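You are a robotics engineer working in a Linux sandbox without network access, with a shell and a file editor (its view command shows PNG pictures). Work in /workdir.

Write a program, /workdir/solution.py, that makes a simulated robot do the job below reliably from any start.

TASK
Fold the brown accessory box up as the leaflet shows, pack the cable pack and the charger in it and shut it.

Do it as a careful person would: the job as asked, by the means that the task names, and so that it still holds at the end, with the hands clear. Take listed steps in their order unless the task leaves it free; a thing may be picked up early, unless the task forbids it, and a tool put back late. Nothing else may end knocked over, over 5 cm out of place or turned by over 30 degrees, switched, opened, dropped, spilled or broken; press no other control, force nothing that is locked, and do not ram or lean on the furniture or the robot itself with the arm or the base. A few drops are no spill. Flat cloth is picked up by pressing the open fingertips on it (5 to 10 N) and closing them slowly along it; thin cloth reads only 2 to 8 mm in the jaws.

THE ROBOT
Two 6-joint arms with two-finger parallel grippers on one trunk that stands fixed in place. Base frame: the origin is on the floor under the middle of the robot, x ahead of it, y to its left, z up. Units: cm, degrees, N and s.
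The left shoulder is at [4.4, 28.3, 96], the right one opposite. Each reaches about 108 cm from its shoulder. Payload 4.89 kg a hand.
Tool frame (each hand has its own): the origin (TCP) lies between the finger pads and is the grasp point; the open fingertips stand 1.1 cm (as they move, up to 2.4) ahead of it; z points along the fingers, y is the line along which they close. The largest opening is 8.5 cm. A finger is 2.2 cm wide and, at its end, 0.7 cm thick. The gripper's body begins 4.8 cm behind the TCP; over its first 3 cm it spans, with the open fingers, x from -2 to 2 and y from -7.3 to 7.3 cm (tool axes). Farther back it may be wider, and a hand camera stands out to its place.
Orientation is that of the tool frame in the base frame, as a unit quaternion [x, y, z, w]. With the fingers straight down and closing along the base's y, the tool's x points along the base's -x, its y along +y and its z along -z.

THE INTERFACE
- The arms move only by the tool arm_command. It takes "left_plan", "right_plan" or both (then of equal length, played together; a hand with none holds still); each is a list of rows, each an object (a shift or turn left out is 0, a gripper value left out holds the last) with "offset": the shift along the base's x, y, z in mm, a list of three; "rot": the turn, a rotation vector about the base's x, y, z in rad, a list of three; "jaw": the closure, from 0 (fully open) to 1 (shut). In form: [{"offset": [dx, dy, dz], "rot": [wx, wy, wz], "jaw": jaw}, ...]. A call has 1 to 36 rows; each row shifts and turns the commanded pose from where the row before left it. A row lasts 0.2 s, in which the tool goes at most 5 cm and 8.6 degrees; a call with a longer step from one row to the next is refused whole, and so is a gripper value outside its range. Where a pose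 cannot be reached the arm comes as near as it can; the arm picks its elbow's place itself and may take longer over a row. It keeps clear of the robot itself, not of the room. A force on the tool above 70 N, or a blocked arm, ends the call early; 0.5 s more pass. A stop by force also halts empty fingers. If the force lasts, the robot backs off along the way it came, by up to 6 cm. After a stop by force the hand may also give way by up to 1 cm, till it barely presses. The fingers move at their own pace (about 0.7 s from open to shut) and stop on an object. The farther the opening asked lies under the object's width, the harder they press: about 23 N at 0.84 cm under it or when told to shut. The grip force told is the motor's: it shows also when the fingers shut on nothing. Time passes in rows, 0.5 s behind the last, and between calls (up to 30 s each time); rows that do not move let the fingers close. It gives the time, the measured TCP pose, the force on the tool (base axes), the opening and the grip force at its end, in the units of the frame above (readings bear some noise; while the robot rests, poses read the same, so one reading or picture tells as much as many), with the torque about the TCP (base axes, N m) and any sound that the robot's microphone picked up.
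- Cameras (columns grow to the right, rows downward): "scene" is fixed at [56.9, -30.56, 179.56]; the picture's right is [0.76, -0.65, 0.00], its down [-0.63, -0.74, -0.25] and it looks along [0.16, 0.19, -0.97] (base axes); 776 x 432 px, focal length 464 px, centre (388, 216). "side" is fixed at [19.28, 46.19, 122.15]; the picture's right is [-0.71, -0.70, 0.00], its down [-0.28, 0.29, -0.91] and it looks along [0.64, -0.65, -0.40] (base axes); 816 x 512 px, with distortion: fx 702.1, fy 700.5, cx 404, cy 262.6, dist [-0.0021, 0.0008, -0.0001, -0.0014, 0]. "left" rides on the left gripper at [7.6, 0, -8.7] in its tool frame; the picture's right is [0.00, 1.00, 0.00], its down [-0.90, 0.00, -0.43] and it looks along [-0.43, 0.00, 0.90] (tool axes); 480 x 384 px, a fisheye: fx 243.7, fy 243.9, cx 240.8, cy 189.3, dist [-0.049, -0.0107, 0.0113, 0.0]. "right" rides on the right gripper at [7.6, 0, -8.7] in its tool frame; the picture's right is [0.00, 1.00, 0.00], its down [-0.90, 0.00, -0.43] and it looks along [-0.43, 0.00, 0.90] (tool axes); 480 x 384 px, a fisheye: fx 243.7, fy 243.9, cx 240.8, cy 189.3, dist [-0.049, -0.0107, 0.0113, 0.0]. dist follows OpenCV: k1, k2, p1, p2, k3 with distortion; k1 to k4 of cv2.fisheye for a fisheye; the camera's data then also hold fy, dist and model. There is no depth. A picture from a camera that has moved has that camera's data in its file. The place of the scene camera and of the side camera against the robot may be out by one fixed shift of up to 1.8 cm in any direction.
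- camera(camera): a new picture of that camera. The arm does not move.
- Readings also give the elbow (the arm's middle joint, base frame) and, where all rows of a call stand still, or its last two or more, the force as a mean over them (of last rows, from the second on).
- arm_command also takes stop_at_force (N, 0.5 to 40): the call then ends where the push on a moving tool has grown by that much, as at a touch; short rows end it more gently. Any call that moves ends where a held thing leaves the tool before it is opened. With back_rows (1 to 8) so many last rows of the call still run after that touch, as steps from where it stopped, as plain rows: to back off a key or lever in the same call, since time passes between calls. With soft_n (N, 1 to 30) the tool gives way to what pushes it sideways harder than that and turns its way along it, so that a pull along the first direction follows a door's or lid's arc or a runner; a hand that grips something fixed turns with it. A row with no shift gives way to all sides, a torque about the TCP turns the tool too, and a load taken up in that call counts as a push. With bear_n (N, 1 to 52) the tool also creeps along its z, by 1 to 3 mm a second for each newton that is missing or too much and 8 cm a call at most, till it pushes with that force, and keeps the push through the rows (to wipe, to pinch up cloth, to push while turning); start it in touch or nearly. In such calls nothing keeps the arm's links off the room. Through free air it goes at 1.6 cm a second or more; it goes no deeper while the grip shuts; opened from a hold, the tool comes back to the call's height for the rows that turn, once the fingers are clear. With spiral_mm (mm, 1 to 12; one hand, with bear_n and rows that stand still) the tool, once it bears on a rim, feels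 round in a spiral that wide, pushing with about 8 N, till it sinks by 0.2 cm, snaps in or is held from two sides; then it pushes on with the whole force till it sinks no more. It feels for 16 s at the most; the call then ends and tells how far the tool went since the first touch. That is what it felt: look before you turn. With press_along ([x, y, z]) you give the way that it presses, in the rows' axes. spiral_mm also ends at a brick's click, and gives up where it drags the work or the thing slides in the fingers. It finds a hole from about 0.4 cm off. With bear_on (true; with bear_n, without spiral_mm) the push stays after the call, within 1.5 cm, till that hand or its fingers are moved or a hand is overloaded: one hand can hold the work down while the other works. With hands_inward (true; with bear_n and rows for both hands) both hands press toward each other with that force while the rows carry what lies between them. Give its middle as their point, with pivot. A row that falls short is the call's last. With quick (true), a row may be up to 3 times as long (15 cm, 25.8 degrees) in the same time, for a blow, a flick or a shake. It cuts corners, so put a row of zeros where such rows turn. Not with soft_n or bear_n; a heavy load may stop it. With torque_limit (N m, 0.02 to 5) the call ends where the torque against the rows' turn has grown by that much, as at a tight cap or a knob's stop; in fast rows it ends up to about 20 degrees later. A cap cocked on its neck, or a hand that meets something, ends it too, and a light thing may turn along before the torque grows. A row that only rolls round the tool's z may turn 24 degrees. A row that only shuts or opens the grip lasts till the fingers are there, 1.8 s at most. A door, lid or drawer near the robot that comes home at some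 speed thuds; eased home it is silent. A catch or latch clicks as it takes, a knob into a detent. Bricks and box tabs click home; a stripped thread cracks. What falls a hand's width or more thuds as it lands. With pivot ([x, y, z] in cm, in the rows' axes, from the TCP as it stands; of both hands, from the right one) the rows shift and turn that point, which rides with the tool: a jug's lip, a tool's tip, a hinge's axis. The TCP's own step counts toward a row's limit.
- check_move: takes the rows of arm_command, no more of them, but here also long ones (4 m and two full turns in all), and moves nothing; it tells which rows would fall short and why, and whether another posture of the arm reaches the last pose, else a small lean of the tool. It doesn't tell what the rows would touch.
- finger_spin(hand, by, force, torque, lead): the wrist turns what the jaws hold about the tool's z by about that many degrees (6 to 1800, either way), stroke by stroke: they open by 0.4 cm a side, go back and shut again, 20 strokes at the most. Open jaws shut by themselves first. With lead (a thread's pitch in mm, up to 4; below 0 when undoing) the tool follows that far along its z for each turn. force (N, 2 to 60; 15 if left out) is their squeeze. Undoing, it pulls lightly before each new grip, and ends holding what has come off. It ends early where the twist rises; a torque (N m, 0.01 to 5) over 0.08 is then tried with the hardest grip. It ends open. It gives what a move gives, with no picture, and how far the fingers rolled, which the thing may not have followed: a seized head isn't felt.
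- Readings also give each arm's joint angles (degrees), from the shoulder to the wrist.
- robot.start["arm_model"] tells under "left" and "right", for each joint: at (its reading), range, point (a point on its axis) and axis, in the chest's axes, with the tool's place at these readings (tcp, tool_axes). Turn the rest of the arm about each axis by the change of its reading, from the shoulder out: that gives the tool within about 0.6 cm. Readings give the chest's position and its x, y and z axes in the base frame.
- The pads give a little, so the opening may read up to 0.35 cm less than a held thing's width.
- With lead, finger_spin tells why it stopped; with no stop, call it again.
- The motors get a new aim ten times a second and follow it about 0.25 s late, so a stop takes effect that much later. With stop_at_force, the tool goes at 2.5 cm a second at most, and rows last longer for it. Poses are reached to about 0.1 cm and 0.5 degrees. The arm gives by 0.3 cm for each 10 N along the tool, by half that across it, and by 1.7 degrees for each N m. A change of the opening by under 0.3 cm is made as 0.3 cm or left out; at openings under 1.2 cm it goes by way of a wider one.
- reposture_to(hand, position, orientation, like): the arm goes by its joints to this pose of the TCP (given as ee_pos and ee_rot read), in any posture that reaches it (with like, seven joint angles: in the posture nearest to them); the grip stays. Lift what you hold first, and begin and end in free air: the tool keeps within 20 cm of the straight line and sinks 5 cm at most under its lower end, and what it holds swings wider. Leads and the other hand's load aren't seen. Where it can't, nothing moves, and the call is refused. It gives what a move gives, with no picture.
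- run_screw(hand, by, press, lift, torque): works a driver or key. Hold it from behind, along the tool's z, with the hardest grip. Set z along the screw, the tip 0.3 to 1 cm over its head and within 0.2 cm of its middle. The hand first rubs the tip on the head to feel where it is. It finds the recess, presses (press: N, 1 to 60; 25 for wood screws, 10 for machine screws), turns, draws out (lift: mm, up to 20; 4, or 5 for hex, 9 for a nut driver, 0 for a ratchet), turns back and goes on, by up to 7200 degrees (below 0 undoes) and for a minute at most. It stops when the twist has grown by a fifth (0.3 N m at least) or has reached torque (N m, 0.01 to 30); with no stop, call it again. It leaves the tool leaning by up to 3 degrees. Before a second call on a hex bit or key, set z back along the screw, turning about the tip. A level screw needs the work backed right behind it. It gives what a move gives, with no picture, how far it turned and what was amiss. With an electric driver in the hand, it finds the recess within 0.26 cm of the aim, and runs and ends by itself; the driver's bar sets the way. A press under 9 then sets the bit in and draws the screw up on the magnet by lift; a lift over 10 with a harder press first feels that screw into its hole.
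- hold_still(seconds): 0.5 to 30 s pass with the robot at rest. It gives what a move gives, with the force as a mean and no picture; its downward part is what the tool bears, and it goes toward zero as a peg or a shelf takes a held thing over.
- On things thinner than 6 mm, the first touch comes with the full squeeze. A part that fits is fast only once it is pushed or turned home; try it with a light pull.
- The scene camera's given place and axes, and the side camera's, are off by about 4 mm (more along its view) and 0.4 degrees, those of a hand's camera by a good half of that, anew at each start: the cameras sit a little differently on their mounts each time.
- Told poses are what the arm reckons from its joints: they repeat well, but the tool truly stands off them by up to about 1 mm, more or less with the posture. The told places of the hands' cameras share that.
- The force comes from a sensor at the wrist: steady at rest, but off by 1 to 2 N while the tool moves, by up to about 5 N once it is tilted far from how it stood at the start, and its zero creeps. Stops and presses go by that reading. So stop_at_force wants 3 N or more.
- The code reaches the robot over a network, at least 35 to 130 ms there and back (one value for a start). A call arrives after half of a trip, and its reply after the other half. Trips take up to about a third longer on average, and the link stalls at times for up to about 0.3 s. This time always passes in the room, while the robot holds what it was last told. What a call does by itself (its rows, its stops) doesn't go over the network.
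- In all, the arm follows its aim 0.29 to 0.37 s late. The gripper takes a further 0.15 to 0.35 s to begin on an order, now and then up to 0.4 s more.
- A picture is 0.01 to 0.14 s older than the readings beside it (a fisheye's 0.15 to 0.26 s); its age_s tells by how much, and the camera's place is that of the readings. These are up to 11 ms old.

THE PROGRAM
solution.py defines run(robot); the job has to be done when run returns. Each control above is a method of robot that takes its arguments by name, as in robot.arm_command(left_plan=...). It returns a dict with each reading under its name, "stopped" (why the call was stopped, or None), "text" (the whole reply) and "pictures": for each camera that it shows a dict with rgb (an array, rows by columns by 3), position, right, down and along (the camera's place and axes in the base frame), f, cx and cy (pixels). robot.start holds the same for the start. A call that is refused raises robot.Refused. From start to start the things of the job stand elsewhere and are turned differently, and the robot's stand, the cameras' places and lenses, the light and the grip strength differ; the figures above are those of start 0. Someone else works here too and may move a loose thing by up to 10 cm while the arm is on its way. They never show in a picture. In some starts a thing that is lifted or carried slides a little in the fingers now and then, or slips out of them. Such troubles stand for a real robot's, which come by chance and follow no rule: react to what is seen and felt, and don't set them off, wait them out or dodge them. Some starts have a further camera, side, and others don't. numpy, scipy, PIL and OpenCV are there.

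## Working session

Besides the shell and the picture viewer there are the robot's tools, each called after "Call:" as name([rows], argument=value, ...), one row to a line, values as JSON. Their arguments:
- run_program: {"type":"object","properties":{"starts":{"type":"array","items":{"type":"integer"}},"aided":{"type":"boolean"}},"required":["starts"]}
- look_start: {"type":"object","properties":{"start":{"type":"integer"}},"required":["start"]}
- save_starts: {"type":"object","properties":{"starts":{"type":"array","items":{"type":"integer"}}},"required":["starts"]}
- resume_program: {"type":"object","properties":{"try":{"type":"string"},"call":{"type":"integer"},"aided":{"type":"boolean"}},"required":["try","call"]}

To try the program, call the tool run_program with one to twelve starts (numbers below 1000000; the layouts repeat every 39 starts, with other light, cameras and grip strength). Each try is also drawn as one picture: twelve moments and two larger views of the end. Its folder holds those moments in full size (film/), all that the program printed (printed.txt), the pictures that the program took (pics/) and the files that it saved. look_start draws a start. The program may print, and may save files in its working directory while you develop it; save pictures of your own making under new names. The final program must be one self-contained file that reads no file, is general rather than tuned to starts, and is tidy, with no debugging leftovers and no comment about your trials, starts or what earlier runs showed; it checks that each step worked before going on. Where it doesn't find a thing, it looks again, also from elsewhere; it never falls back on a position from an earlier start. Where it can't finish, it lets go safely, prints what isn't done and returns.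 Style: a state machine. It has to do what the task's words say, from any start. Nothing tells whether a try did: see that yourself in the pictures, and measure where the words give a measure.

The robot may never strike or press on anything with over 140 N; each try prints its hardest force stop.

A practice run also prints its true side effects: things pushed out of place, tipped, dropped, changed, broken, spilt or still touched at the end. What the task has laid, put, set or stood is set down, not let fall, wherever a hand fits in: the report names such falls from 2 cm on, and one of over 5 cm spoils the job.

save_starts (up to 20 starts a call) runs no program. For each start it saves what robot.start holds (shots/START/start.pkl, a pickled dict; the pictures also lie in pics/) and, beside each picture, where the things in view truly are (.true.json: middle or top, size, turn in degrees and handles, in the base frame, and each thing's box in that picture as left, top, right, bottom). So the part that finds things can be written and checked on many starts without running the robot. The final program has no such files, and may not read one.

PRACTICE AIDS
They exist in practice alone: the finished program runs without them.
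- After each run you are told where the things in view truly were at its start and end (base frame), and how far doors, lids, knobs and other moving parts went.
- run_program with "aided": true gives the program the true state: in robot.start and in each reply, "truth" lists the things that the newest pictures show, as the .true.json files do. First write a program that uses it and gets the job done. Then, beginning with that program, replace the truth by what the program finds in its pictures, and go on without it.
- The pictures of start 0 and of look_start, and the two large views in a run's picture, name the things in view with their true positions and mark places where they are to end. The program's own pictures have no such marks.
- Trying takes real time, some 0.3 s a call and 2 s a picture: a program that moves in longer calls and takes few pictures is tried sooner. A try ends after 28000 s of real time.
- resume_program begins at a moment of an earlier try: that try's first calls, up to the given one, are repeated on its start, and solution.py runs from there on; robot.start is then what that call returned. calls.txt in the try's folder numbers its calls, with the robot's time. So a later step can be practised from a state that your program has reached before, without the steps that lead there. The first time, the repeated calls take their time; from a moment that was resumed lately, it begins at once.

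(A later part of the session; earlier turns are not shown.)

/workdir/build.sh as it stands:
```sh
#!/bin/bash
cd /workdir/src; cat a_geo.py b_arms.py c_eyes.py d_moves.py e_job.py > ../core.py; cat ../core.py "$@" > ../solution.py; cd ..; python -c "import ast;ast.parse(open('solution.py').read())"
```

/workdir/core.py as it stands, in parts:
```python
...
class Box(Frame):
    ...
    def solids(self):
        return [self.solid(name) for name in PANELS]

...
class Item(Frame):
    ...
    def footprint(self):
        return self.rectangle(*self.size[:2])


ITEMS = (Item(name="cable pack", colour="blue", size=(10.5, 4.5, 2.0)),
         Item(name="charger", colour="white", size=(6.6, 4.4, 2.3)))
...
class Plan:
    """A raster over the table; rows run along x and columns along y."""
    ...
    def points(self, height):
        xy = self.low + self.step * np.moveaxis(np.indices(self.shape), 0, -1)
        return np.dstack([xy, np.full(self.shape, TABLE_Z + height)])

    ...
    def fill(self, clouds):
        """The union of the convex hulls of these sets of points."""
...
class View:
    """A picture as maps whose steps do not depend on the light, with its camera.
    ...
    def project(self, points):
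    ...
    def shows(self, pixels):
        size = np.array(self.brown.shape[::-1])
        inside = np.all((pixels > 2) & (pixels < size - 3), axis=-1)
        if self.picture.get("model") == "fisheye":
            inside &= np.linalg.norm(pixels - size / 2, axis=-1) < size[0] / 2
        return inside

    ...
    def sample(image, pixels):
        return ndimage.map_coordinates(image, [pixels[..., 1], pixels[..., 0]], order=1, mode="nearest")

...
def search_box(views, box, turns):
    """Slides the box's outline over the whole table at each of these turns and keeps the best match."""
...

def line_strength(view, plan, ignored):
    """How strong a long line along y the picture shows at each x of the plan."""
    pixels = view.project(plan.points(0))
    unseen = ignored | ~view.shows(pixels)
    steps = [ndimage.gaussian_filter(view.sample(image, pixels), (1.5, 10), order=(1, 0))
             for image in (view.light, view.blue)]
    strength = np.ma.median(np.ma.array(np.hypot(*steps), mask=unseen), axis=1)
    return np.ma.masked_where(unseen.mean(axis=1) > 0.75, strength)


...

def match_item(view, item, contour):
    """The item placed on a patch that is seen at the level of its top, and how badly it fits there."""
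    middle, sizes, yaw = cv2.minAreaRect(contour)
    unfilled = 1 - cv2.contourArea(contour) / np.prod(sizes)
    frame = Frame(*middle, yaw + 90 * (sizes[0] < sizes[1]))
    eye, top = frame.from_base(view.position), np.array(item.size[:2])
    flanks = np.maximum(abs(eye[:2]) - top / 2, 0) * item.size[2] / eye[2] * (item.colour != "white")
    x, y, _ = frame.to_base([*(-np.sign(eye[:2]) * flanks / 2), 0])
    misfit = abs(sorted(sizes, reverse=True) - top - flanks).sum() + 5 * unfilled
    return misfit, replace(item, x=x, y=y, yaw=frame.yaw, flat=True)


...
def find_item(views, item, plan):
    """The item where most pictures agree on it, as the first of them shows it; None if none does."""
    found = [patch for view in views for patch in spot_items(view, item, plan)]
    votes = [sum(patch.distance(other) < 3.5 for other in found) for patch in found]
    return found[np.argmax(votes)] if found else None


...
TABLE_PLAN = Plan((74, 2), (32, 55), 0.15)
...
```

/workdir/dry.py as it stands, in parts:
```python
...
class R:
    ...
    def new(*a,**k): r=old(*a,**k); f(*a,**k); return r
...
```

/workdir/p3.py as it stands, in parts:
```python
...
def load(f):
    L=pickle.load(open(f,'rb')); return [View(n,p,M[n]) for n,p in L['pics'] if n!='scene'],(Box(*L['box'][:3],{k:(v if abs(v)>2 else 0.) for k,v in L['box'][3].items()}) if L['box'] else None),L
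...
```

Call:
run_program(starts=[79,81,82,84,85,86])

```text
start 79: the program ran to its end; ended at 720 s after 287 calls; force stops 0; side effects: none; picture: runs/049_start79/film.png
truly, at the start (base frame, cm): brown accessory box middle [69.8, -8.3, 74.1], turned 160.0 degrees; cable pack middle [81.4, 22.5, 75.0], turned -112.0 degrees; brown accessory box inside top [69.7, -8.5, 74.3], turned 160.0 degrees; charger middle [62.6, 18.6, 75.1], turned -28.0 degrees; brown accessory box lid middle [62.6, -28.2, 74.1], turned to -0.0 degrees (shut 90.0, open 0.0); brown accessory box back wall middle [66.1, -18.5, 74.1], turned to -0.0 degrees (shut 90.0, open 0.0); brown accessory box left lid wing middle [73.5, -32.5, 74.1], turned to 0.0 degrees (shut 90.0, open 0.0); brown accessory box right lid wing middle [51.4, -24.5, 74.1], turned to 0.0 degrees (shut 90.0, open 0.0); brown accessory box lid flap middle [59.2, -37.4, 74.1], turned to 0.0 degrees (shut 90.0, open 0.0); brown accessory box left back ear middle [78.2, -22.8, 74.1], turned to 0.0 degrees (shut 90.0, open 0.0); brown accessory box right back ear middle [54.1, -14.1, 74.1], turned to 0.0 degrees (shut 90.0, open 0.0); brown accessory box left side middle [81.8, -12.7, 74.1], turned to 0.0 degrees (shut 90.0, open 0.0); brown accessory box right side middle [57.7, -4.0, 74.1], turned to 0.0 degrees (shut 90.0, open 0.0); brown accessory box inner wall middle [75.5, 7.4, 74.1], turned to -0.0 degrees (shut 90.0, open 0.0); brown accessory box front wall middle [73.5, 1.9, 74.1], turned to -0.0 degrees (shut 90.0, open 0.0); brown accessory box right front ear middle [61.4, 6.2, 74.1], turned to -0.0 degrees (shut 90.0, open 0.0)
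truly, at the end (base frame, cm): brown accessory box middle [62.6, -6.5, 74.2], turned -180.0 degrees; cable pack middle [81.4, 22.5, 75.0], turned -112.0 degrees; brown accessory box inside top [62.6, -6.7, 74.3], turned -180.0 degrees; charger middle [65.5, 23.5, 75.1], turned -90.0 degrees; brown accessory box wall top middle [62.6, 1.3, 79.5], turned to 89.3 degrees (shut 90.0, open 0.0); brown accessory box front wall middle [62.6, 1.7, 76.8], turned to 89.5 degrees (shut 90.0, open 0.0); brown accessory box inner wall middle [62.6, 1.0, 76.9], turned to 89.9 degrees (shut 90.0, open 0.0); brown accessory box left back ear middle [69.8, -14.6, 76.8], turned to 84.1 degrees (shut 90.0, open 0.0); brown accessory box left front ear middle [69.8, 1.3, 76.8], turned to 89.6 degrees (shut 90.0, open 0.0); brown accessory box right back ear middle [55.4, -14.6, 76.8], turned to 84.6 degrees (shut 90.0, open 0.0); brown accessory box right front ear middle [55.4, 1.3, 76.8], turned to 89.6 degrees (shut 90.0, open 0.0); brown accessory box back wall middle [62.6, -17.3, 74.2], turned to -0.0 degrees (shut 90.0, open 0.0); brown accessory box left side middle [72.7, -6.5, 76.8], turned to 90.0 degrees (shut 90.0, open 0.0); brown accessory box left lid wing middle [72.0, -28.0, 76.2], turned to 97.3 degrees (shut 90.0, open 0.0); brown accessory box lid middle [62.6, -27.6, 74.1], turned to 0.0 degrees (shut 90.0, open 0.0); brown accessory box right side middle [52.4, -6.5, 76.8], turned to 90.0 degrees (shut 90.0, open 0.0)
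truly, parts that move: brown accessory box lid turns from 90 (shut) to 0 (open) degrees: -0 at the start, -0 to 0.1 on the way, 0 at the end; brown accessory box back wall turns from 90 (shut) to 0 (open) degrees: -0 at the start, -0.1 to -0 on the way, -0 at the end; brown accessory box left lid wing turns from 90 (shut) to 0 (open) degrees: 0 at the start, 0 to 165.2 on the way, 97.3 at the end; brown accessory box right lid wing turns from 90 (shut) to 0 (open) degrees: 0 at the start, 0 to 165.3 on the way, 97.2 at the end; brown accessory box lid flap turns from 90 (shut) to 0 (open) degrees: 0 at the start, 0 to 114.4 on the way, 58.5 at the end; brown accessory box left back ear turns from 90 (shut) to 0 (open) degrees: 0 at the start, -66.1 to 143.4 on the way, 84.1 at the end; brown accessory box right back ear turns from 90 (shut) to 0 (open) degrees: 0 at the start, -68.3 to 145.2 on the way, 84.6 at the end; brown accessory box left side turns from 90 (shut) to 0 (open) degrees: 0 at the start, 0 to 157.2 on the way, 90 at the end
Stopped, as packing the cable pack failed 10 times. Not done: packing the cable pack and the charger, shutting the box.

start 81: the program ran to its end; ended at 695 s after 283 calls; force stops 0; side effects: none; picture: runs/049_start81/film.png
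truly, at the start (base frame, cm): brown accessory box middle [81.9, -26.9, 74.1], turned 168.0 degrees; cable pack middle [94.5, 10.7, 75.0], turned -136.0 degrees; brown accessory box inside top [81.9, -27.1, 74.3], turned 168.0 degrees; charger middle [77.2, 4.5, 75.1], turned -105.0 degrees; brown accessory box right back ear middle [67.2, -34.9, 74.1], turned to 0.0 degrees (shut 90.0, open 0.0); brown accessory box right side middle [69.4, -24.4, 74.1], turned to 0.0 degrees (shut 90.0, open 0.0); brown accessory box right lid wing middle [66.1, -45.6, 74.1], turned to 0.0 degrees (shut 90.0, open 0.0); brown accessory box back wall middle [79.8, -37.5, 74.1], turned to -0.0 degrees (shut 90.0, open 0.0); brown accessory box right front ear middle [71.5, -13.8, 74.1], turned to -0.0 degrees (shut 90.0, open 0.0); brown accessory box lid middle [77.7, -47.6, 74.1], turned to 0.0 degrees (shut 90.0, open 0.0); brown accessory box lid flap middle [75.8, -57.3, 74.1], turned to 0.0 degrees (shut 90.0, open 0.0); brown accessory box front wall middle [84.1, -16.3, 74.1], turned to -0.0 degrees (shut 90.0, open 0.0); brown accessory box wall top middle [84.7, -13.4, 74.1], turned to -0.0 degrees (shut 90.0, open 0.0); brown accessory box left back ear middle [92.3, -40.0, 74.1], turned to 0.0 degrees (shut 90.0, open 0.0)
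truly, at the end (base frame, cm): brown accessory box middle [74.1, -6.5, 74.1], turned 180.0 degrees; cable pack middle [71.5, -6.9, 75.3], turned 180.0 degrees; brown accessory box inside top [74.1, -6.7, 74.3], turned 180.0 degrees; charger middle [78.6, -6.8, 75.4], turned -90.0 degrees; brown accessory box wall top middle [74.2, 1.3, 79.5], turned to 89.4 degrees (shut 90.0, open 0.0); brown accessory box lid flap middle [74.2, 0.5, 77.1], turned to 86.8 degrees (shut 90.0, open 0.0); brown accessory box lid middle [74.1, -7.3, 79.4], turned to 92.9 degrees (shut 90.0, open 0.0); brown accessory box front wall middle [74.2, 1.6, 76.8], turned to 89.5 degrees (shut 90.0, open 0.0); brown accessory box inner wall middle [74.2, 0.9, 76.9], turned to 89.8 degrees (shut 90.0, open 0.0); brown accessory box back wall middle [74.1, -14.8, 76.8], turned to 87.7 degrees (shut 90.0, open 0.0); brown accessory box left front ear middle [81.4, 1.2, 76.8], turned to 89.6 degrees (shut 90.0, open 0.0); brown accessory box left back ear middle [81.3, -14.5, 76.8], turned to 89.5 degrees (shut 90.0, open 0.0); brown accessory box right front ear middle [67.0, 1.4, 76.8], turned to 89.6 degrees (shut 90.0, open 0.0); brown accessory box right back ear middle [66.8, -14.3, 76.8], turned to 89.5 degrees (shut 90.0, open 0.0); brown accessory box left lid wing middle [83.6, -7.0, 77.3], turned to 95.1 degrees (shut 90.0, open 0.0); brown accessory box left side middle [84.3, -6.6, 76.8], turned to 89.6 degrees (shut 90.0, open 0.0)
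truly, parts that move: brown accessory box right back ear turns from 90 (shut) to 0 (open) degrees: 0 at the start, -65.6 to 144.4 on the way, 89.5 at the end; brown accessory box right side turns from 90 (shut) to 0 (open) degrees: 0 at the start, 0 to 156.9 on the way, 89.5 at the end; brown accessory box right lid wing turns from 90 (shut) to 0 (open) degrees: 0 at the start, 0 to 162.7 on the way, 95.4 at the end; brown accessory box back wall turns from 90 (shut) to 0 (open) degrees: -0 at the start, -0 to 90.5 on the way, 87.7 at the end; brown accessory box right front ear turns from 90 (shut) to 0 (open) degrees: -0 at the start, -64.6 to 144.2 on the way, 89.6 at the end; brown accessory box lid turns from 90 (shut) to 0 (open) degrees: 0 at the start, 0 to 92.9 on the way, 92.9 at the end; brown accessory box lid flap turns from 90 (shut) to 0 (open) degrees: 0 at the start, 0 to 116.3 on the way, 86.8 at the end; brown accessory box front wall turns from 90 (shut) to 0 (open) degrees: -0 at the start, -0 to 90.5 on the way, 89.5 at the end

start 82: the program ran to its end; ended at 674 s after 283 calls; force stops 0; side effects: none; picture: runs/049_start82/film.png
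truly, at the start (base frame, cm): brown accessory box middle [84.0, -9.0, 74.1], turned 157.0 degrees; cable pack middle [90.9, 17.2, 75.0], turned -163.0 degrees; brown accessory box inside top [83.9, -9.2, 74.3], turned 157.0 degrees; charger middle [75.0, 21.0, 75.1], turned 61.0 degrees; brown accessory box right lid wing middle [64.8, -24.2, 74.1], turned to 0.0 degrees (shut 90.0, open 0.0); brown accessory box lid flap middle [71.9, -37.5, 74.1], turned to 0.0 degrees (shut 90.0, open 0.0); brown accessory box lid middle [75.7, -28.5, 74.1], turned to -0.0 degrees (shut 90.0, open 0.0); brown accessory box right back ear middle [68.0, -13.9, 74.1], turned to 0.0 degrees (shut 90.0, open 0.0); brown accessory box back wall middle [79.7, -19.0, 74.1], turned to -0.0 degrees (shut 90.0, open 0.0); brown accessory box right side middle [72.2, -4.0, 74.1], turned to 0.0 degrees (shut 90.0, open 0.0); brown accessory box left lid wing middle [86.4, -33.4, 74.1], turned to 0.0 degrees (shut 90.0, open 0.0); brown accessory box right front ear middle [76.4, 5.9, 74.1], turned to -0.0 degrees (shut 90.0, open 0.0); brown accessory box left back ear middle [91.6, -23.9, 74.1], turned to 0.0 degrees (shut 90.0, open 0.0)
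truly, at the end (base frame, cm): brown accessory box middle [74.2, -6.6, 74.1], turned 179.0 degrees; cable pack middle [71.7, -6.8, 75.3], turned 180.0 degrees; brown accessory box inside top [74.2, -6.8, 74.3], turned 179.0 degrees; charger middle [78.7, -6.9, 75.4], turned 89.0 degrees; brown accessory box wall top middle [74.3, 1.2, 79.5], turned to 88.0 degrees (shut 90.0, open 0.0); brown accessory box lid middle [74.2, -7.3, 79.3], turned to 93.1 degrees (shut 90.0, open 0.0); brown accessory box back wall middle [74.1, -14.9, 76.8], turned to 87.7 degrees (shut 90.0, open 0.0); brown accessory box lid flap middle [74.3, 0.4, 77.0], turned to 86.6 degrees (shut 90.0, open 0.0); brown accessory box front wall middle [74.4, 1.6, 76.8], turned to 89.5 degrees (shut 90.0, open 0.0); brown accessory box inner wall middle [74.3, 0.9, 76.9], turned to 91.3 degrees (shut 90.0, open 0.0); brown accessory box left back ear middle [81.3, -14.6, 76.8], turned to 89.5 degrees (shut 90.0, open 0.0); brown accessory box left front ear middle [81.6, 1.1, 76.8], turned to 89.6 degrees (shut 90.0, open 0.0); brown accessory box right back ear middle [66.9, -14.4, 76.8], turned to 89.5 degrees (shut 90.0, open 0.0); brown accessory box right front ear middle [67.1, 1.3, 76.8], turned to 89.6 degrees (shut 90.0, open 0.0); brown accessory box left lid wing middle [83.7, -7.1, 77.3], turned to 97.0 degrees (shut 90.0, open 0.0); brown accessory box left side middle [84.4, -6.8, 76.8], turned to 89.9 degrees (shut 90.0, open 0.0)
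truly, parts that move: brown accessory box right lid wing turns from 90 (shut) to 0 (open) degrees: 0 at the start, 0 to 162.8 on the way, 95.5 at the end; brown accessory box lid flap turns from 90 (shut) to 0 (open) degrees: 0 at the start, 0 to 117.3 on the way, 86.6 at the end; brown accessory box lid turns from 90 (shut) to 0 (open) degrees: -0 at the start, -0 to 93.1 on the way, 93.1 at the end; brown accessory box right back ear turns from 90 (shut) to 0 (open) degrees: 0 at the start, -68 to 145.6 on the way, 89.5 at the end; brown accessory box back wall turns from 90 (shut) to 0 (open) degrees: -0 at the start, -0.1 to 90.5 on the way, 87.7 at the end; brown accessory box right side turns from 90 (shut) to 0 (open) degrees: 0 at the start, 0 to 157.7 on the way, 89.9 at the end; brown accessory box left lid wing turns from 90 (shut) to 0 (open) degrees: 0 at the start, 0 to 165.7 on the way, 97 at the end; brown accessory box right front ear turns from 90 (shut) to 0 (open) degrees: -0 at the start, -68.1 to 146 on the way, 89.6 at the end
Trouble in packing the cable pack and the charger: stopped in row 7 (left hand): the held thing left the tool; the commanded pose is now the measured one
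Trouble in packing the cable pack and the charger: the charger is not between the fingers

start 84: the program ran to its end; ended at 77 s after 49 calls; force stops 0; side effects: ab cable on the floor; picture: runs/049_start84/film.png
truly, at the start (base frame, cm): brown accessory box middle [66.4, -19.1, 74.1], turned 160.0 degrees; cable pack middle [87.1, 2.8, 75.0], turned 134.0 degrees; brown accessory box inside top [66.3, -19.3, 74.3], turned 160.0 degrees; charger middle [66.3, 8.5, 75.1], turned -77.0 degrees; brown accessory box back wall middle [62.7, -29.3, 74.1], turned to -0.0 degrees (shut 90.0, open 0.0); brown accessory box lid middle [59.2, -39.0, 74.1], turned to 0.0 degrees (shut 90.0, open 0.0); brown accessory box right back ear middle [50.7, -24.9, 74.1], turned to 0.0 degrees (shut 90.0, open 0.0); brown accessory box right lid wing middle [48.1, -35.4, 74.1], turned to 0.0 degrees (shut 90.0, open 0.0); brown accessory box left back ear middle [74.8, -33.6, 74.1], turned to 0.0 degrees (shut 90.0, open 0.0); brown accessory box left lid wing middle [70.2, -43.3, 74.1], turned to 0.0 degrees (shut 90.0, open 0.0); brown accessory box lid flap middle [55.9, -48.3, 74.1], turned to 0.0 degrees (shut 90.0, open 0.0); brown accessory box right side middle [54.3, -14.8, 74.1], turned to 0.0 degrees (shut 90.0, open 0.0); brown accessory box inner wall middle [72.0, -3.3, 74.1], turned to -0.0 degrees (shut 90.0, open 0.0); brown accessory box left side middle [78.4, -23.4, 74.1], turned to 0.0 degrees (shut 90.0, open 0.0); brown accessory box right front ear middle [57.9, -4.7, 74.1], turned to -0.0 degrees (shut 90.0, open 0.0); brown accessory box wall top middle [71.0, -6.1, 74.1], turned to -0.0 degrees (shut 90.0, open 0.0)
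truly, at the end (base frame, cm): brown accessory box middle [66.4, -19.1, 74.1], turned 160.0 degrees; cable pack middle [74.8, 9.3, 1.0], turned 77.0 degrees; brown accessory box inside top [66.3, -19.3, 74.3], turned 160.0 degrees; charger middle [69.1, 23.5, 75.1], turned -90.0 degrees; brown accessory box back wall middle [62.7, -29.3, 74.1], turned to -0.0 degrees (shut 90.0, open 0.0); brown accessory box lid middle [59.2, -39.0, 74.1], turned to 0.0 degrees (shut 90.0, open 0.0); brown accessory box left back ear middle [74.8, -33.6, 74.1], turned to 0.0 degrees (shut 90.0, open 0.0); brown accessory box left lid wing middle [70.2, -43.3, 74.1], turned to 0.0 degrees (shut 90.0, open 0.0); brown accessory box left side middle [78.4, -23.4, 74.1], turned to 0.0 degrees (shut 90.0, open 0.0); brown accessory box lid flap middle [55.9, -48.3, 74.1], turned to 0.0 degrees (shut 90.0, open 0.0); brown accessory box right lid wing middle [48.1, -35.4, 74.1], turned to 0.0 degrees (shut 90.0, open 0.0); brown accessory box right back ear middle [50.7, -24.9, 74.1], turned to 0.0 degrees (shut 90.0, open 0.0); brown accessory box right side middle [54.3, -14.8, 74.1], turned to 0.0 degrees (shut 90.0, open 0.0); brown accessory box right front ear middle [57.9, -4.7, 74.1], turned to -0.0 degrees (shut 90.0, open 0.0); brown accessory box front wall middle [70.0, -8.9, 74.1], turned to -0.0 degrees (shut 90.0, open 0.0); brown accessory box left front ear middle [82.0, -13.3, 74.1], turned to -0.0 degrees (shut 90.0, open 0.0)
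truly, parts that move: brown accessory box back wall turns from 90 (shut) to 0 (open) degrees: -0 at the start, -0 to -0 on the way, -0 at the end; brown accessory box lid turns from 90 (shut) to 0 (open) degrees: 0 at the start, 0 to 0 on the way, 0 at the end; brown accessory box right back ear turns from 90 (shut) to 0 (open) degrees: 0 at the start, 0 to 0 on the way, 0 at the end; brown accessory box right lid wing turns from 90 (shut) to 0 (open) degrees: 0 at the start, 0 to 0 on the way, 0 at the end; brown accessory box left back ear turns from 90 (shut) to 0 (open) degrees: 0 at the start, 0 to 0 on the way, 0 at the end; brown accessory box left lid wing turns from 90 (shut) to 0 (open) degrees: 0 at the start, 0 to 0 on the way, 0 at the end; brown accessory box lid flap turns from 90 (shut) to 0 (open) degrees: 0 at the start, 0 to 0 on the way, 0 at the end; brown accessory box right side turns from 90 (shut) to 0 (open) degrees: 0 at the start, 0 to 0 on the way, 0 at the end
Stopped, as the cable pack is nowhere to be seen. Not done: folding the sides, folding the ears, folding the front wall, folding the lid's wings and flap, packing the cable pack and the charger, shutting the box.

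start 85: the program ran to its end; ended at 654 s after 262 calls; force stops 0; side effects: none; picture: runs/049_start85/film.png
truly, at the start (base frame, cm): brown accessory box middle [73.2, -8.2, 74.1], turned -161.0 degrees; cable pack middle [88.1, 15.6, 75.0], turned 155.0 degrees; brown accessory box inside top [73.2, -8.4, 74.3], turned -161.0 degrees; charger middle [69.3, 25.7, 75.1], turned 19.0 degrees; brown accessory box right back ear middle [64.7, -22.6, 74.1], turned to 0.0 degrees (shut 90.0, open 0.0); brown accessory box inner wall middle [67.6, 7.6, 74.1], turned to -0.0 degrees (shut 90.0, open 0.0); brown accessory box right side middle [61.1, -12.5, 74.1], turned to 0.0 degrees (shut 90.0, open 0.0); brown accessory box right lid wing middle [69.2, -32.4, 74.1], turned to 0.0 degrees (shut 90.0, open 0.0); brown accessory box back wall middle [76.8, -18.5, 74.1], turned to -0.0 degrees (shut 90.0, open 0.0); brown accessory box wall top middle [68.6, 4.8, 74.1], turned to -0.0 degrees (shut 90.0, open 0.0); brown accessory box lid middle [80.2, -28.2, 74.1], turned to 0.0 degrees (shut 90.0, open 0.0); brown accessory box front wall middle [69.6, 2.0, 74.1], turned to -0.0 degrees (shut 90.0, open 0.0); brown accessory box right front ear middle [57.5, -2.3, 74.1], turned to -0.0 degrees (shut 90.0, open 0.0); brown accessory box left front ear middle [81.7, 6.2, 74.1], turned to -0.0 degrees (shut 90.0, open 0.0); brown accessory box lid flap middle [83.4, -37.5, 74.1], turned to 0.0 degrees (shut 90.0, open 0.0); brown accessory box left back ear middle [88.8, -14.1, 74.1], turned to 0.0 degrees (shut 90.0, open 0.0)
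truly, at the end (base frame, cm): brown accessory box middle [69.3, -6.5, 74.1], turned -180.0 degrees; cable pack middle [66.8, -6.8, 75.3], turned 0.0 degrees; brown accessory box inside top [69.3, -6.7, 74.3], turned -180.0 degrees; charger middle [73.7, -6.8, 75.4], turned 91.0 degrees; brown accessory box wall top middle [69.3, 1.3, 79.4], turned to 91.4 degrees (shut 90.0, open 0.0); brown accessory box lid middle [69.3, -7.2, 79.4], turned to 92.8 degrees (shut 90.0, open 0.0); brown accessory box lid flap middle [69.3, 0.5, 77.1], turned to 87.0 degrees (shut 90.0, open 0.0); brown accessory box back wall middle [69.4, -14.8, 76.8], turned to 87.6 degrees (shut 90.0, open 0.0); brown accessory box front wall middle [69.3, 1.7, 76.8], turned to 89.5 degrees (shut 90.0, open 0.0); brown accessory box inner wall middle [69.3, 0.9, 76.8], turned to 87.8 degrees (shut 90.0, open 0.0); brown accessory box left back ear middle [76.6, -14.3, 76.8], turned to 89.5 degrees (shut 90.0, open 0.0); brown accessory box left front ear middle [76.5, 1.3, 76.8], turned to 89.6 degrees (shut 90.0, open 0.0); brown accessory box right back ear middle [62.1, -14.4, 76.8], turned to 89.5 degrees (shut 90.0, open 0.0); brown accessory box right front ear middle [62.1, 1.3, 76.8], turned to 89.6 degrees (shut 90.0, open 0.0); brown accessory box left lid wing middle [78.9, -6.9, 77.4], turned to 94.5 degrees (shut 90.0, open 0.0); brown accessory box left side middle [79.5, -6.5, 76.8], turned to 89.6 degrees (shut 90.0, open 0.0)
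truly, parts that move: brown accessory box right back ear turns from 90 (shut) to 0 (open) degrees: 0 at the start, -68.2 to 145 on the way, 89.5 at the end; brown accessory box inner wall turns from 90 (shut) to 0 (open) degrees: -0 at the start, -0 to 100.5 on the way, 87.8 at the end; brown accessory box right side turns from 90 (shut) to 0 (open) degrees: 0 at the start, 0 to 157.8 on the way, 89.6 at the end; brown accessory box right lid wing turns from 90 (shut) to 0 (open) degrees: 0 at the start, 0 to 163.7 on the way, 95.4 at the end; brown accessory box back wall turns from 90 (shut) to 0 (open) degrees: -0 at the start, -0.2 to 90.5 on the way, 87.6 at the end; brown accessory box wall top turns from 90 (shut) to 0 (open) degrees: -0 at the start, -0 to 98.2 on the way, 91.4 at the end; brown accessory box lid turns from 90 (shut) to 0 (open) degrees: 0 at the start, -0.1 to 92.8 on the way, 92.8 at the end; brown accessory box front wall turns from 90 (shut) to 0 (open) degrees: -0 at the start, -0 to 90.5 on the way, 89.5 at the end

start 86: the program ran to its end; ended at 690 s after 281 calls; force stops 0; side effects: none; picture: runs/049_start86/film.png
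truly, at the start (base frame, cm): brown accessory box middle [84.1, -22.7, 74.1], turned 177.0 degrees; cable pack middle [87.2, 17.0, 75.0], turned -38.0 degrees; brown accessory box inside top [84.1, -22.9, 74.3], turned 177.0 degrees; charger middle [68.6, -2.4, 75.1], turned -131.0 degrees; brown accessory box right back ear middle [70.8, -32.9, 74.1], turned to 0.0 degrees (shut 90.0, open 0.0); brown accessory box right side middle [71.3, -22.1, 74.1], turned to 0.0 degrees (shut 90.0, open 0.0); brown accessory box right lid wing middle [71.3, -43.6, 74.1], turned to 0.0 degrees (shut 90.0, open 0.0); brown accessory box back wall middle [83.6, -33.5, 74.1], turned to -0.0 degrees (shut 90.0, open 0.0); brown accessory box right front ear middle [71.8, -11.4, 74.1], turned to -0.0 degrees (shut 90.0, open 0.0); brown accessory box lid middle [83.1, -43.8, 74.1], turned to 0.0 degrees (shut 90.0, open 0.0); brown accessory box front wall middle [84.6, -11.9, 74.1], turned to -0.0 degrees (shut 90.0, open 0.0); brown accessory box wall top middle [84.7, -8.9, 74.1], turned to -0.0 degrees (shut 90.0, open 0.0); brown accessory box lid flap middle [82.6, -53.7, 74.1], turned to 0.0 degrees (shut 90.0, open 0.0)
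truly, at the end (base frame, cm): brown accessory box middle [73.7, -6.6, 74.1], turned 180.0 degrees; cable pack middle [71.0, -6.9, 75.3], turned 180.0 degrees; brown accessory box inside top [73.7, -6.8, 74.3], turned 180.0 degrees; charger middle [78.1, -6.8, 75.4], turned -90.0 degrees; brown accessory box wall top middle [73.7, 1.3, 79.5], turned to 88.7 degrees (shut 90.0, open 0.0); brown accessory box lid middle [73.7, -7.3, 79.2], turned to 94.1 degrees (shut 90.0, open 0.0); brown accessory box back wall middle [73.7, -14.9, 76.8], turned to 87.8 degrees (shut 90.0, open 0.0); brown accessory box front wall middle [73.7, 1.6, 76.8], turned to 89.5 degrees (shut 90.0, open 0.0); brown accessory box inner wall middle [73.7, 0.9, 76.9], turned to 90.6 degrees (shut 90.0, open 0.0); brown accessory box lid flap middle [73.7, 0.4, 76.7], turned to 85.7 degrees (shut 90.0, open 0.0); brown accessory box left back ear middle [80.9, -14.4, 76.8], turned to 89.5 degrees (shut 90.0, open 0.0); brown accessory box left front ear middle [80.9, 1.2, 76.8], turned to 89.6 degrees (shut 90.0, open 0.0); brown accessory box right back ear middle [66.4, -14.4, 76.8], turned to 89.5 degrees (shut 90.0, open 0.0); brown accessory box right front ear middle [66.4, 1.2, 76.8], turned to 89.6 degrees (shut 90.0, open 0.0); brown accessory box left lid wing middle [83.1, -7.0, 77.2], turned to 95.8 degrees (shut 90.0, open 0.0); brown accessory box left side middle [83.8, -6.6, 76.8], turned to 89.9 degrees (shut 90.0, open 0.0)
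truly, parts that move: brown accessory box right back ear turns from 90 (shut) to 0 (open) degrees: 0 at the start, -71.5 to 144.8 on the way, 89.5 at the end; brown accessory box right side turns from 90 (shut) to 0 (open) degrees: 0 at the start, 0 to 158.8 on the way, 89.6 at the end; brown accessory box right lid wing turns from 90 (shut) to 0 (open) degrees: 0 at the start, 0 to 165.8 on the way, 96.8 at the end; brown accessory box back wall turns from 90 (shut) to 0 (open) degrees: -0 at the start, -0.1 to 90.5 on the way, 87.8 at the end; brown accessory box right front ear turns from 90 (shut) to 0 (open) degrees: -0 at the start, -71.5 to 145.2 on the way, 89.6 at the end; brown accessory box lid turns from 90 (shut) to 0 (open) degrees: 0 at the start, -0.1 to 94.1 on the way, 94.1 at the end; brown accessory box front wall turns from 90 (shut) to 0 (open) degrees: -0 at the start, -0 to 90.5 on the way, 89.5 at the end; brown accessory box wall top turns from 90 (shut) to 0 (open) degrees: -0 at the start, -0 to 98.2 on the way, 88.7 at the end
```

```bash
cd /workdir && tail -28 runs/049_start84/log.txt | cut -c1-250 | head -20; echo; grep -n "pack" runs/049_start79/log.txt | head -6 | cut -c1-200; echo; grep -n -B3 -A12 "left the tool" runs/049_start82/log.txt | cut -c1-200 | tail -17
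```

```text
7 11.9 step/survey/overlook/travel_both  L(2.5,10.5,21.0) F-1,0,-0 w8.5 R(2.5,-10.4,21.0) F-1,-0,-0 w8.5  
10 14.3 look/look/overlook/travel_both  L(2.5,10.5,21.0) F-0,-0,0 w8.5 R(2.5,-10.5,21.1) F0,0,-0 w8.5  
12 14.3 look 66.3,-19.1,340 s0.96 
13 18.1 carry/sight/reach_over/travel_both  L(-9.4,25.9,10.0) F-0,-0,-0 w8.5 R(4.8,-14.7,24.1) F-0,0,-0 w8.5  
15 19.9 put_aside/carry/travel  L(-9.5,25.9,10.0) F0,-0,-0 w6.3 rF-0,0,-0  
16 21.4 put_aside/carry/lower  L(-9.5,25.9,3.3) F-0,1,-0 w6.3 rF-0,0,-0  
17 23.6 put_aside/carry/lower  L(-9.5,25.9,0.2) F-0,0,-0 w6.3 rF-0,0,-0  
18 26.3 put_aside/carry/grip  L(-9.5,25.9,0.2) F-1,-0,-0 w4.4 rF-0,0,-0  
19 28.5 put_aside/carry/set_down  L(-11.8,41.0,3.3) F-0,-1,-1 w4.4 rF-0,1,-0  
20 31.1 d_sides/prepare/put_aside/carry/set_down  L(-11.8,41.0,0.2) F-1,0,1 w4.4 rF-0,1,-0  
21 32.9 put_aside/carry/grip  L(-11.8,41.0,0.2) F-0,0,0 w5.4 rF-1,1,0  
22 36.7 look/look/overlook/travel_both  L(2.5,10.5,21.0) F-0,0,-0 w8.5 R(2.5,-10.5,21.0) F0,0,0 w8.5  
24 36.7 look 66.4,-19.0,340 s0.96 
25 41.1 carry/sight/reach_over/travel_both  L(12.2,27.6,10.0) F-1,0,-0 w8.5 R(4.8,-14.7,24.0) F0,0,0 w8.5  
27 42.9 put_aside/carry/travel  L(12.2,27.6,10.0) F-0,0,-0 w6.4 rF0,0,0  
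28 44.5 put_aside/carry/lower  L(12.2,27.6,3.0) F-0,0,-0 w6.4 rF-0,0,0  
29 46.4 put_aside/carry/lower  L(12.2,27.6,0.4) F-0,-0,-1 w6.4 rF-0,0,0  
30 48.4 put_aside/carry/grip  L(12.2,27.6,0.4) F-1,-1,0 w4.4 rF-0,0,0  
31 52.0 put_aside/carry/set_down  L(-11.1,54.0,3.4) F0,-0,-1 w4.4 rF0,0,1  
32 54.6 d_sides/prepare/put_aside/carry/set_down  L(-11.1,54.0,0.4) F0,-0,0 w4.4 rF0,0,0  

193:217 512.7 pack/rake/reach_over/travel_both  L(16.9,1.8,10.0) F0,-0,0 w3.0 R(3.4,-28.0,24.0) F0,0,0 w8.5  
194:218 520.6 step/pack/rake  L(16.9,9.8,4.1) F0,0,0 w3.0 rF0,0,0  
195:219 521.9 step/pack/rake  L(16.9,9.8,3.0) F1,-0,0 w3.0 rF0,0,0  
196:220 524.8 step/pack/rake  L(16.9,13.8,3.1) F0,-0,-0 w3.0 rF0,0,0  
199:224 533.7 pack/rake/reach_over/travel_both  L(16.9,1.8,10.0) F0,-0,-0 w3.0 R(3.4,-28.0,24.0) F0,-0,-0 w8.5  
200:225 541.6 step/pack/rake  L(17.0,9.8,4.1) F1,-0,0 w3.0 rF-0,0,0  

197-225 542.7 pack/carry/lower  L(2.7,36.3,3.3) F1,-0,0 w6.3 rF1,0,-0  
198-226 544.9 pack/carry/lower  L(2.8,36.3,0.3) F0,0,1 w6.3 rF0,0,-0  
199-227 547.2 pack/carry/grip  L(2.7,36.3,0.3) F0,0,1 w4.4 rF0,-0,-0  
200:228 549.3 pack/carry/set_down  L(3.1,27.1,7.4) F0,0,0 w3.7 rF0,-0,-0  stopped in row 7 (left hand): the held thing left the tool; the commanded pose is now the measured one
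201-229 551.6 step/let_go  L(3.1,27.1,20.0) F1,-0,-0 w3.7 R(-7.9,-28.0,20.1) F-0,-0,0 w8.5  
202-230 553.9 look/look/overlook/travel_both  L(2.5,10.5,21.0) F1,0,1 w8.5 R(2.4,-10.5,21.0) F-0,-0,0 w8.5  
203-232 553.9 look 74.3,-6.5,-1 s0.96 
204-233 557.5 carry/sight/reach_over/travel_both  L(2.7,33.6,10.0) F0,0,0 w8.5 R(-7.9,-28.1,24.1) F0,-0,-0 w8.5  
205-235 559.6 pack/carry/travel  L(2.7,33.5,10.0) F0,0,0 w6.3 rF0,0,-0  
206-236 561.1 pack/carry/lower  L(2.7,33.5,3.3) F0,0,1 w6.3 rF0,-0,-0  
207-237 563.2 pack/carry/lower  L(2.7,33.5,0.2) F0,-0,0 w6.3 rF0,0,-0  
208-238 565.4 pack/carry/grip  L(2.7,33.5,0.2) F0,-0,0 w3.7 rF0,-0,-0  
209-239 568.7 step/let_go  L(2.7,33.5,19.9) F0,0,0 w3.7 R(-7.9,-28.1,20.0) F0,-0,0 w8.5  
210-240 571.0 look/look/overlook/travel_both  L(2.5,10.5,21.0) F1,0,0 w8.5 R(2.5,-10.5,21.0) F-0,-0,-0 w8.5  
211-242 571.0 look 74.3,-6.5,-1 s0.96 
212-243 575.4 carry/sight/reach_over/travel_both  L(0.0,43.3,10.0) F1,-0,0 w8.5 R(-7.9,-28.0,24.0) F0,-0,-0 w8.5  
```

View /workdir/runs/049_start84/film.png

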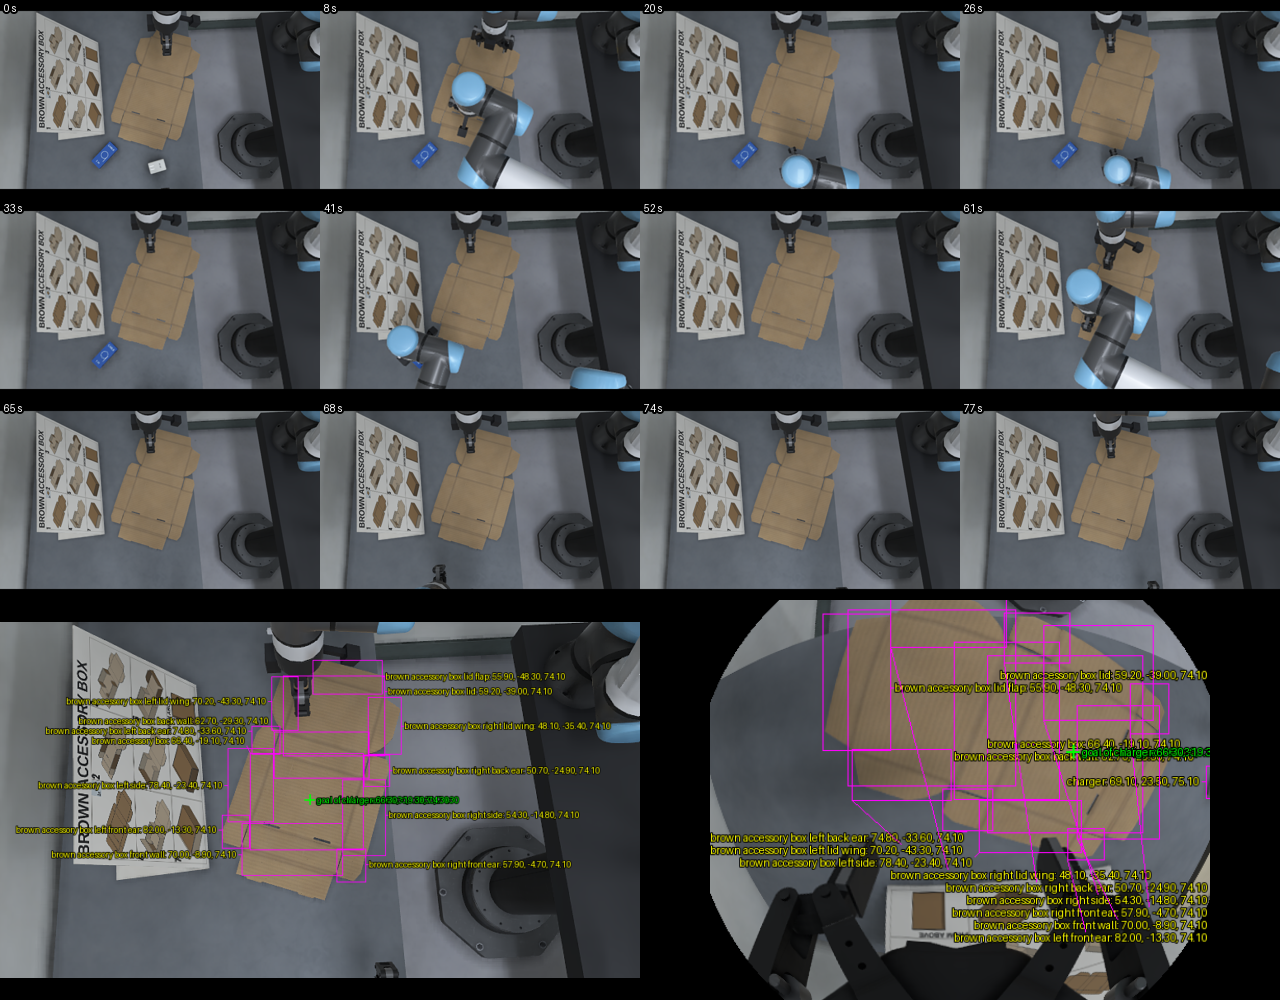

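```bash
cd /workdir && ls runs/049_start84/pics | grep png | tr '\n' ' '; python -c "
from PIL import Image
import glob
fs=sorted(glob.glob('runs/049_start84/pics/*left.png'))
g=sorted(glob.glob('runs/049_start79/pics/*.png'))
ims=[Image.open(f) for f in [fs[1],fs[-4],g[-2],g[-1]]]
m=Image.new('RGB',(960,768));[m.paste(i,(480*(k%2),384*(k//2))) for k,i in enumerate(ims)];m.save('/tmp/m.png')"; ls shots | head -50 | tr '\n' ' '; ls *.py
```

```text
000_left.png 000_right.png 000_scene.png 000_side.png 002_left.png 003_right.png 006_left.png 007_right.png 009_left.png 010_right.png 013_left.png 014_right.png 016_left.png 028_left.png 029_right.png 032_left.png 044_left.png 045_right.png 047_left.png 048_scene.png 050_left.png 051_scene.png 053_left.png 054_scene.png 056_left.png 057_scene.png 0 1 10 11 12 13 14 15 16 17 18 19 2 20 21 22 23 24 25 26 27 28 29 3 30 31 32 33 34 35 36 37 38 4 5 6 7 8 9 cam.py
core.py
dry.py
geo.py
kin.py
lib0.py
mon.py
p1.py
p2.py
p3.py
p4.py
p5.py
p7.py
showlooks.py
solution.py
t1.py
t2.py
tab.py
```

View /tmp/m.png

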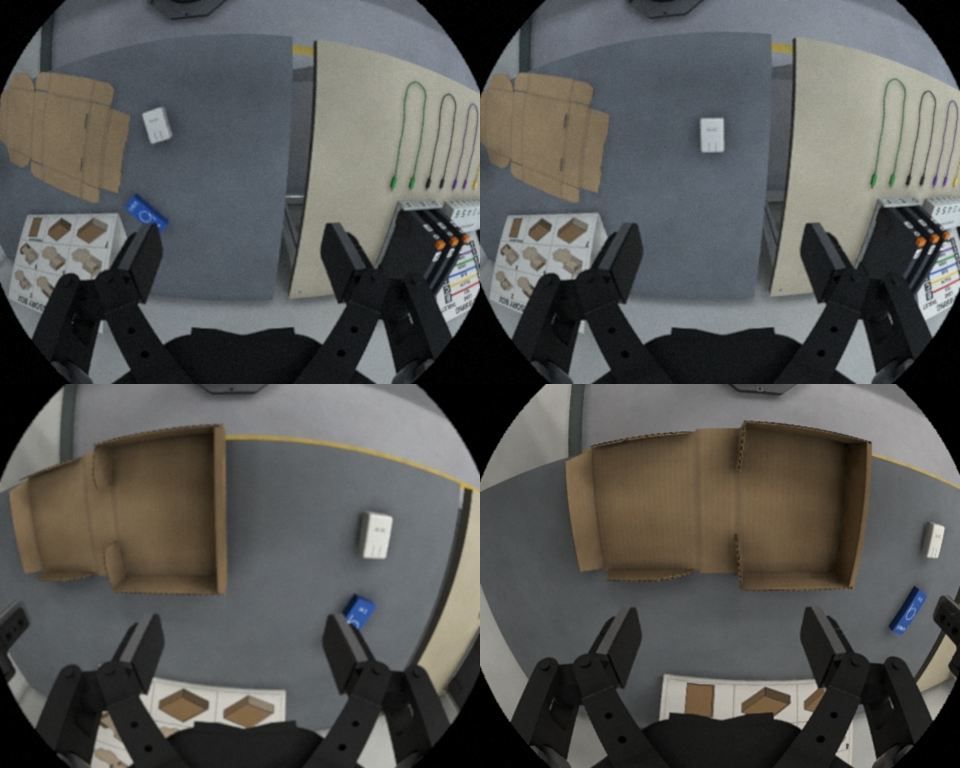

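```bash
cd /workdir && sed -i 's/def watch(s,samples,guard)/def watch(s,samples,**k)/' dry.py; grep -n "def watch" dry.py; cat > p8.py <<'E'
import pickle,json,glob
from core import *
from PIL import Image,ImageDraw
plan=Plan((80,0),(40,80),0.8)
M=Image.new('RGB',(202*6,102*7))
for s in range(39):
    d=pickle.load(open(f'shots/{s}/start.pkl','rb'))
    P=plan.points(0); out=np.zeros((*plan.shape,3))
    for n in('left','right'):
        v=View(n,d['pictures'][n],np.zeros(6)); px=v.project(P)
        im=np.dstack([v.sample(v.picture['rgb'][...,c].astype(float),px) for c in range(3)])
        m=(P[...,1]>-7)==(n=='left'); out[m]=im[m]
    I=Image.fromarray(out.astype(np.uint8)); D=ImageDraw.Draw(I); D.text((2,2),str(s),fill='red')
    for y in(-42,30): D.line([((y+80)/.8,0),((y+80)/.8,100)],fill='lime')
    M.paste(I,(202*(s%6),102*(s//6)))
M.save('/tmp/m.png')
E
python p8.py
```

```text
71:def watch(a,samples,guard):
```

View /tmp/m.png

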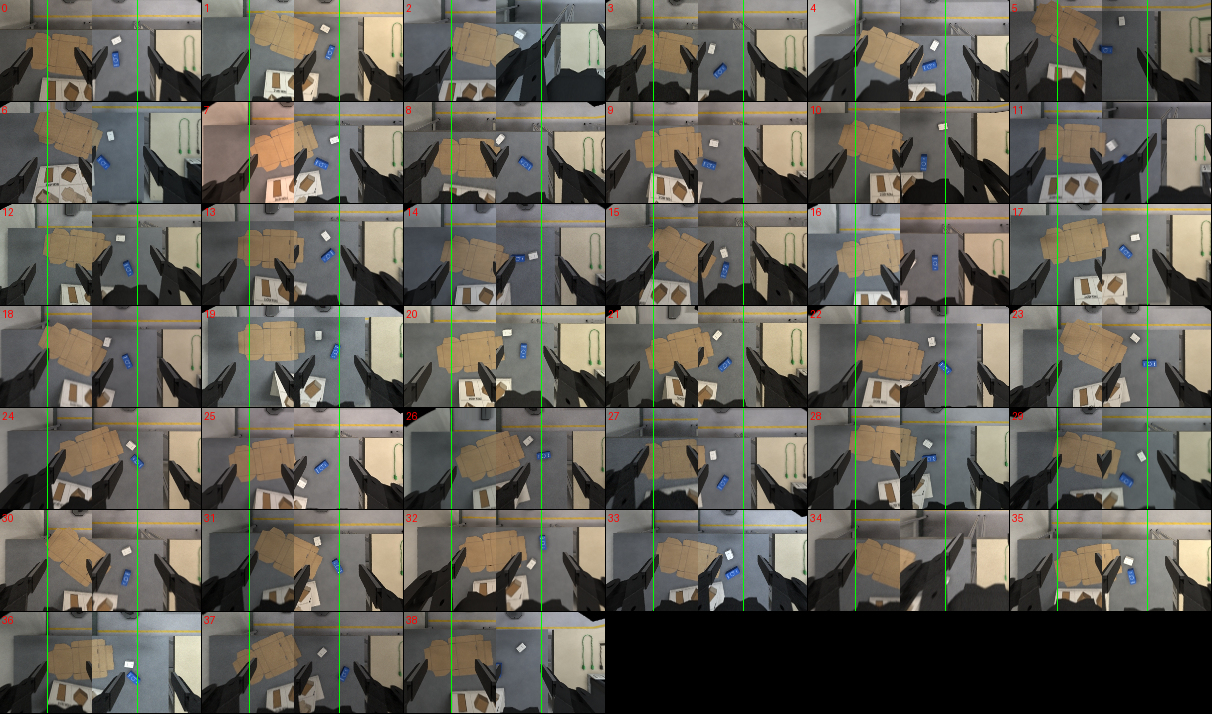

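```bash
cd /workdir && sed -i 's/def watch(a,samples,guard)/def watch(a,samples,**k)/' dry.py && python - <<'E'
p='src/c_eyes.py'; s=open(p).read()
a=s.index('def line_strength'); b=s.index('def match_item')
s=s[:a]+'''def long_lines(views, points, ignored):
    """The rows of a raster of points on the table along which all pictures show a long line."""
    strengths = []
    for view in views:
        pixels = view.project(points)
        unseen = ignored | ~view.shows(pixels)
        steps = [ndimage.gaussian_filter(view.sample(image, pixels), (1.5, 10), order=(1, 0))
                 for image in (view.light, view.blue)]
        strength = np.ma.median(np.ma.array(np.hypot(*steps), mask=unseen), axis=1)
        strengths.append(np.ma.masked_where(unseen.mean(axis=1) > 0.75, strength))
    strength = np.ma.log(np.ma.array(strengths) + 1e-4).mean(axis=0).filled(-9)
    return points[(strength == ndimage.maximum_filter1d(strength, 5)) & (strength > np.log(0.007)), 0]


def find_table_edge(views, box):
    """The x of the table's front edge: the last long line before the blank."""
    plan, nearest = Plan((60, -10), (21, 52), 0.25), np.concatenate(box.solids())[:, 0].min()
    blank = ndimage.binary_dilation(plan.fill(box.solids()), iterations=6)
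    return max((x for x, _, _ in long_lines(views, plan.points(0), blank) if x < nearest + 5), default=nearest)


def find_table_end(view, edge, things):
    """The y of the table's left end: the first long line beyond the things that lie on it."""
    plan, farthest = Plan((edge + 14, 40), (12, 30), 0.25), np.concatenate(things)[:, 1].max()
    lines = long_lines([view], plan.points(0).swapaxes(0, 1), False)
    return min((y for _, y, _ in lines if y > farthest + 1), default=farthest + 15)


'''+s[b:]
open(p,'w').write(s)
E
./build.sh; cat > p9.py <<'E'
import pickle,json,glob,re
from core import *
for f in sorted(glob.glob('runs/04[0-9]_start*/look003.pkl')):
    if f[5:8] in('041','043','044','045','046','047','048'): continue
    d=pickle.load(open(f,'rb')); V=[View(n,p,np.zeros(6)) for n,p in d['pics']]
    box=search_box(V,Box(66,-5),range(0,360,4)); e=find_table_edge(V,box)
    its=[find_item(V,i,TABLE_PLAN) for i in ITEMS]
    plan=Plan((e + 14, 40), (12, 30), 0.25)
    print(f[5:16],round(e,1),find_table_end(V[0],e,box.solids()+[i.footprint() for i in its if i]),long_lines(V[:1], plan.points(0).swapaxes(0, 1), False)[:,1], [i and (round(i.x),round(i.y)) for i in its], round(box.y))
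E
OMP_NUM_THREADS=1 python p9.py
```

```text
040_start0/ 63.8 39.5 [10.5  11.5  12.75 14.25 15.75 17.75 39.5  43.25 44.5  67.   68.25] [(86, 13), (71, 13)] -26
040_start2/ 58.5 39.75 [10.75 16.25 39.75 43.5  44.5  67.   68.25] [(91, 21), (66, 14)] -22
042_start42 63.2 34.5 [34.5 38.5 39.5 62.  63.  69. ] [(95, 10), (77, 5)] -27
042_start44 39.6 35.0 [11.   35.   39.   40.   62.5  64.   69.25] [(78, -3), (56, 9)] -30
042_start64 63.8 44.75 [16.5  19.   44.75 48.25 49.5 ] [(86, 16), (98, 1)] -25
042_start69 57.8 50.0 [18.  24.  50.  53.5 55. ] [(92, 21), (71, 21)] -12
042_start73 63.0 50.0 [15.75 50.   53.25 54.75] [(86, 17), (96, 30)] -12
049_start79 52.0 45.25 [11.5  12.75 16.   19.75 21.75 24.25 45.25 48.75 50.  ] [(82, 23), (63, 19)] -9
049_start81 63.5 34.75 [34.75 38.75 39.75 62.5  63.75 69.5 ] [(95, 11), (77, 5)] -27
049_start82 63.8 49.75 [16.25 17.75 19.5  22.   49.75 53.25 54.75] [(91, 17), (75, 21)] -9
049_start84 48.8 34.75 [10.5  34.75 38.75 39.75 62.25 63.5  69.25] [(87, 3), (66, 9)] -19
049_start85 58.8 45.0 [11.75 12.75 22.75 45.   48.5  49.75] [(88, 16), (69, 26)] -8
049_start86 63.0 34.75 [34.75 38.75 39.75 62.5  63.75 69.5 ] [(87, 17), (68, -3)] -23
```

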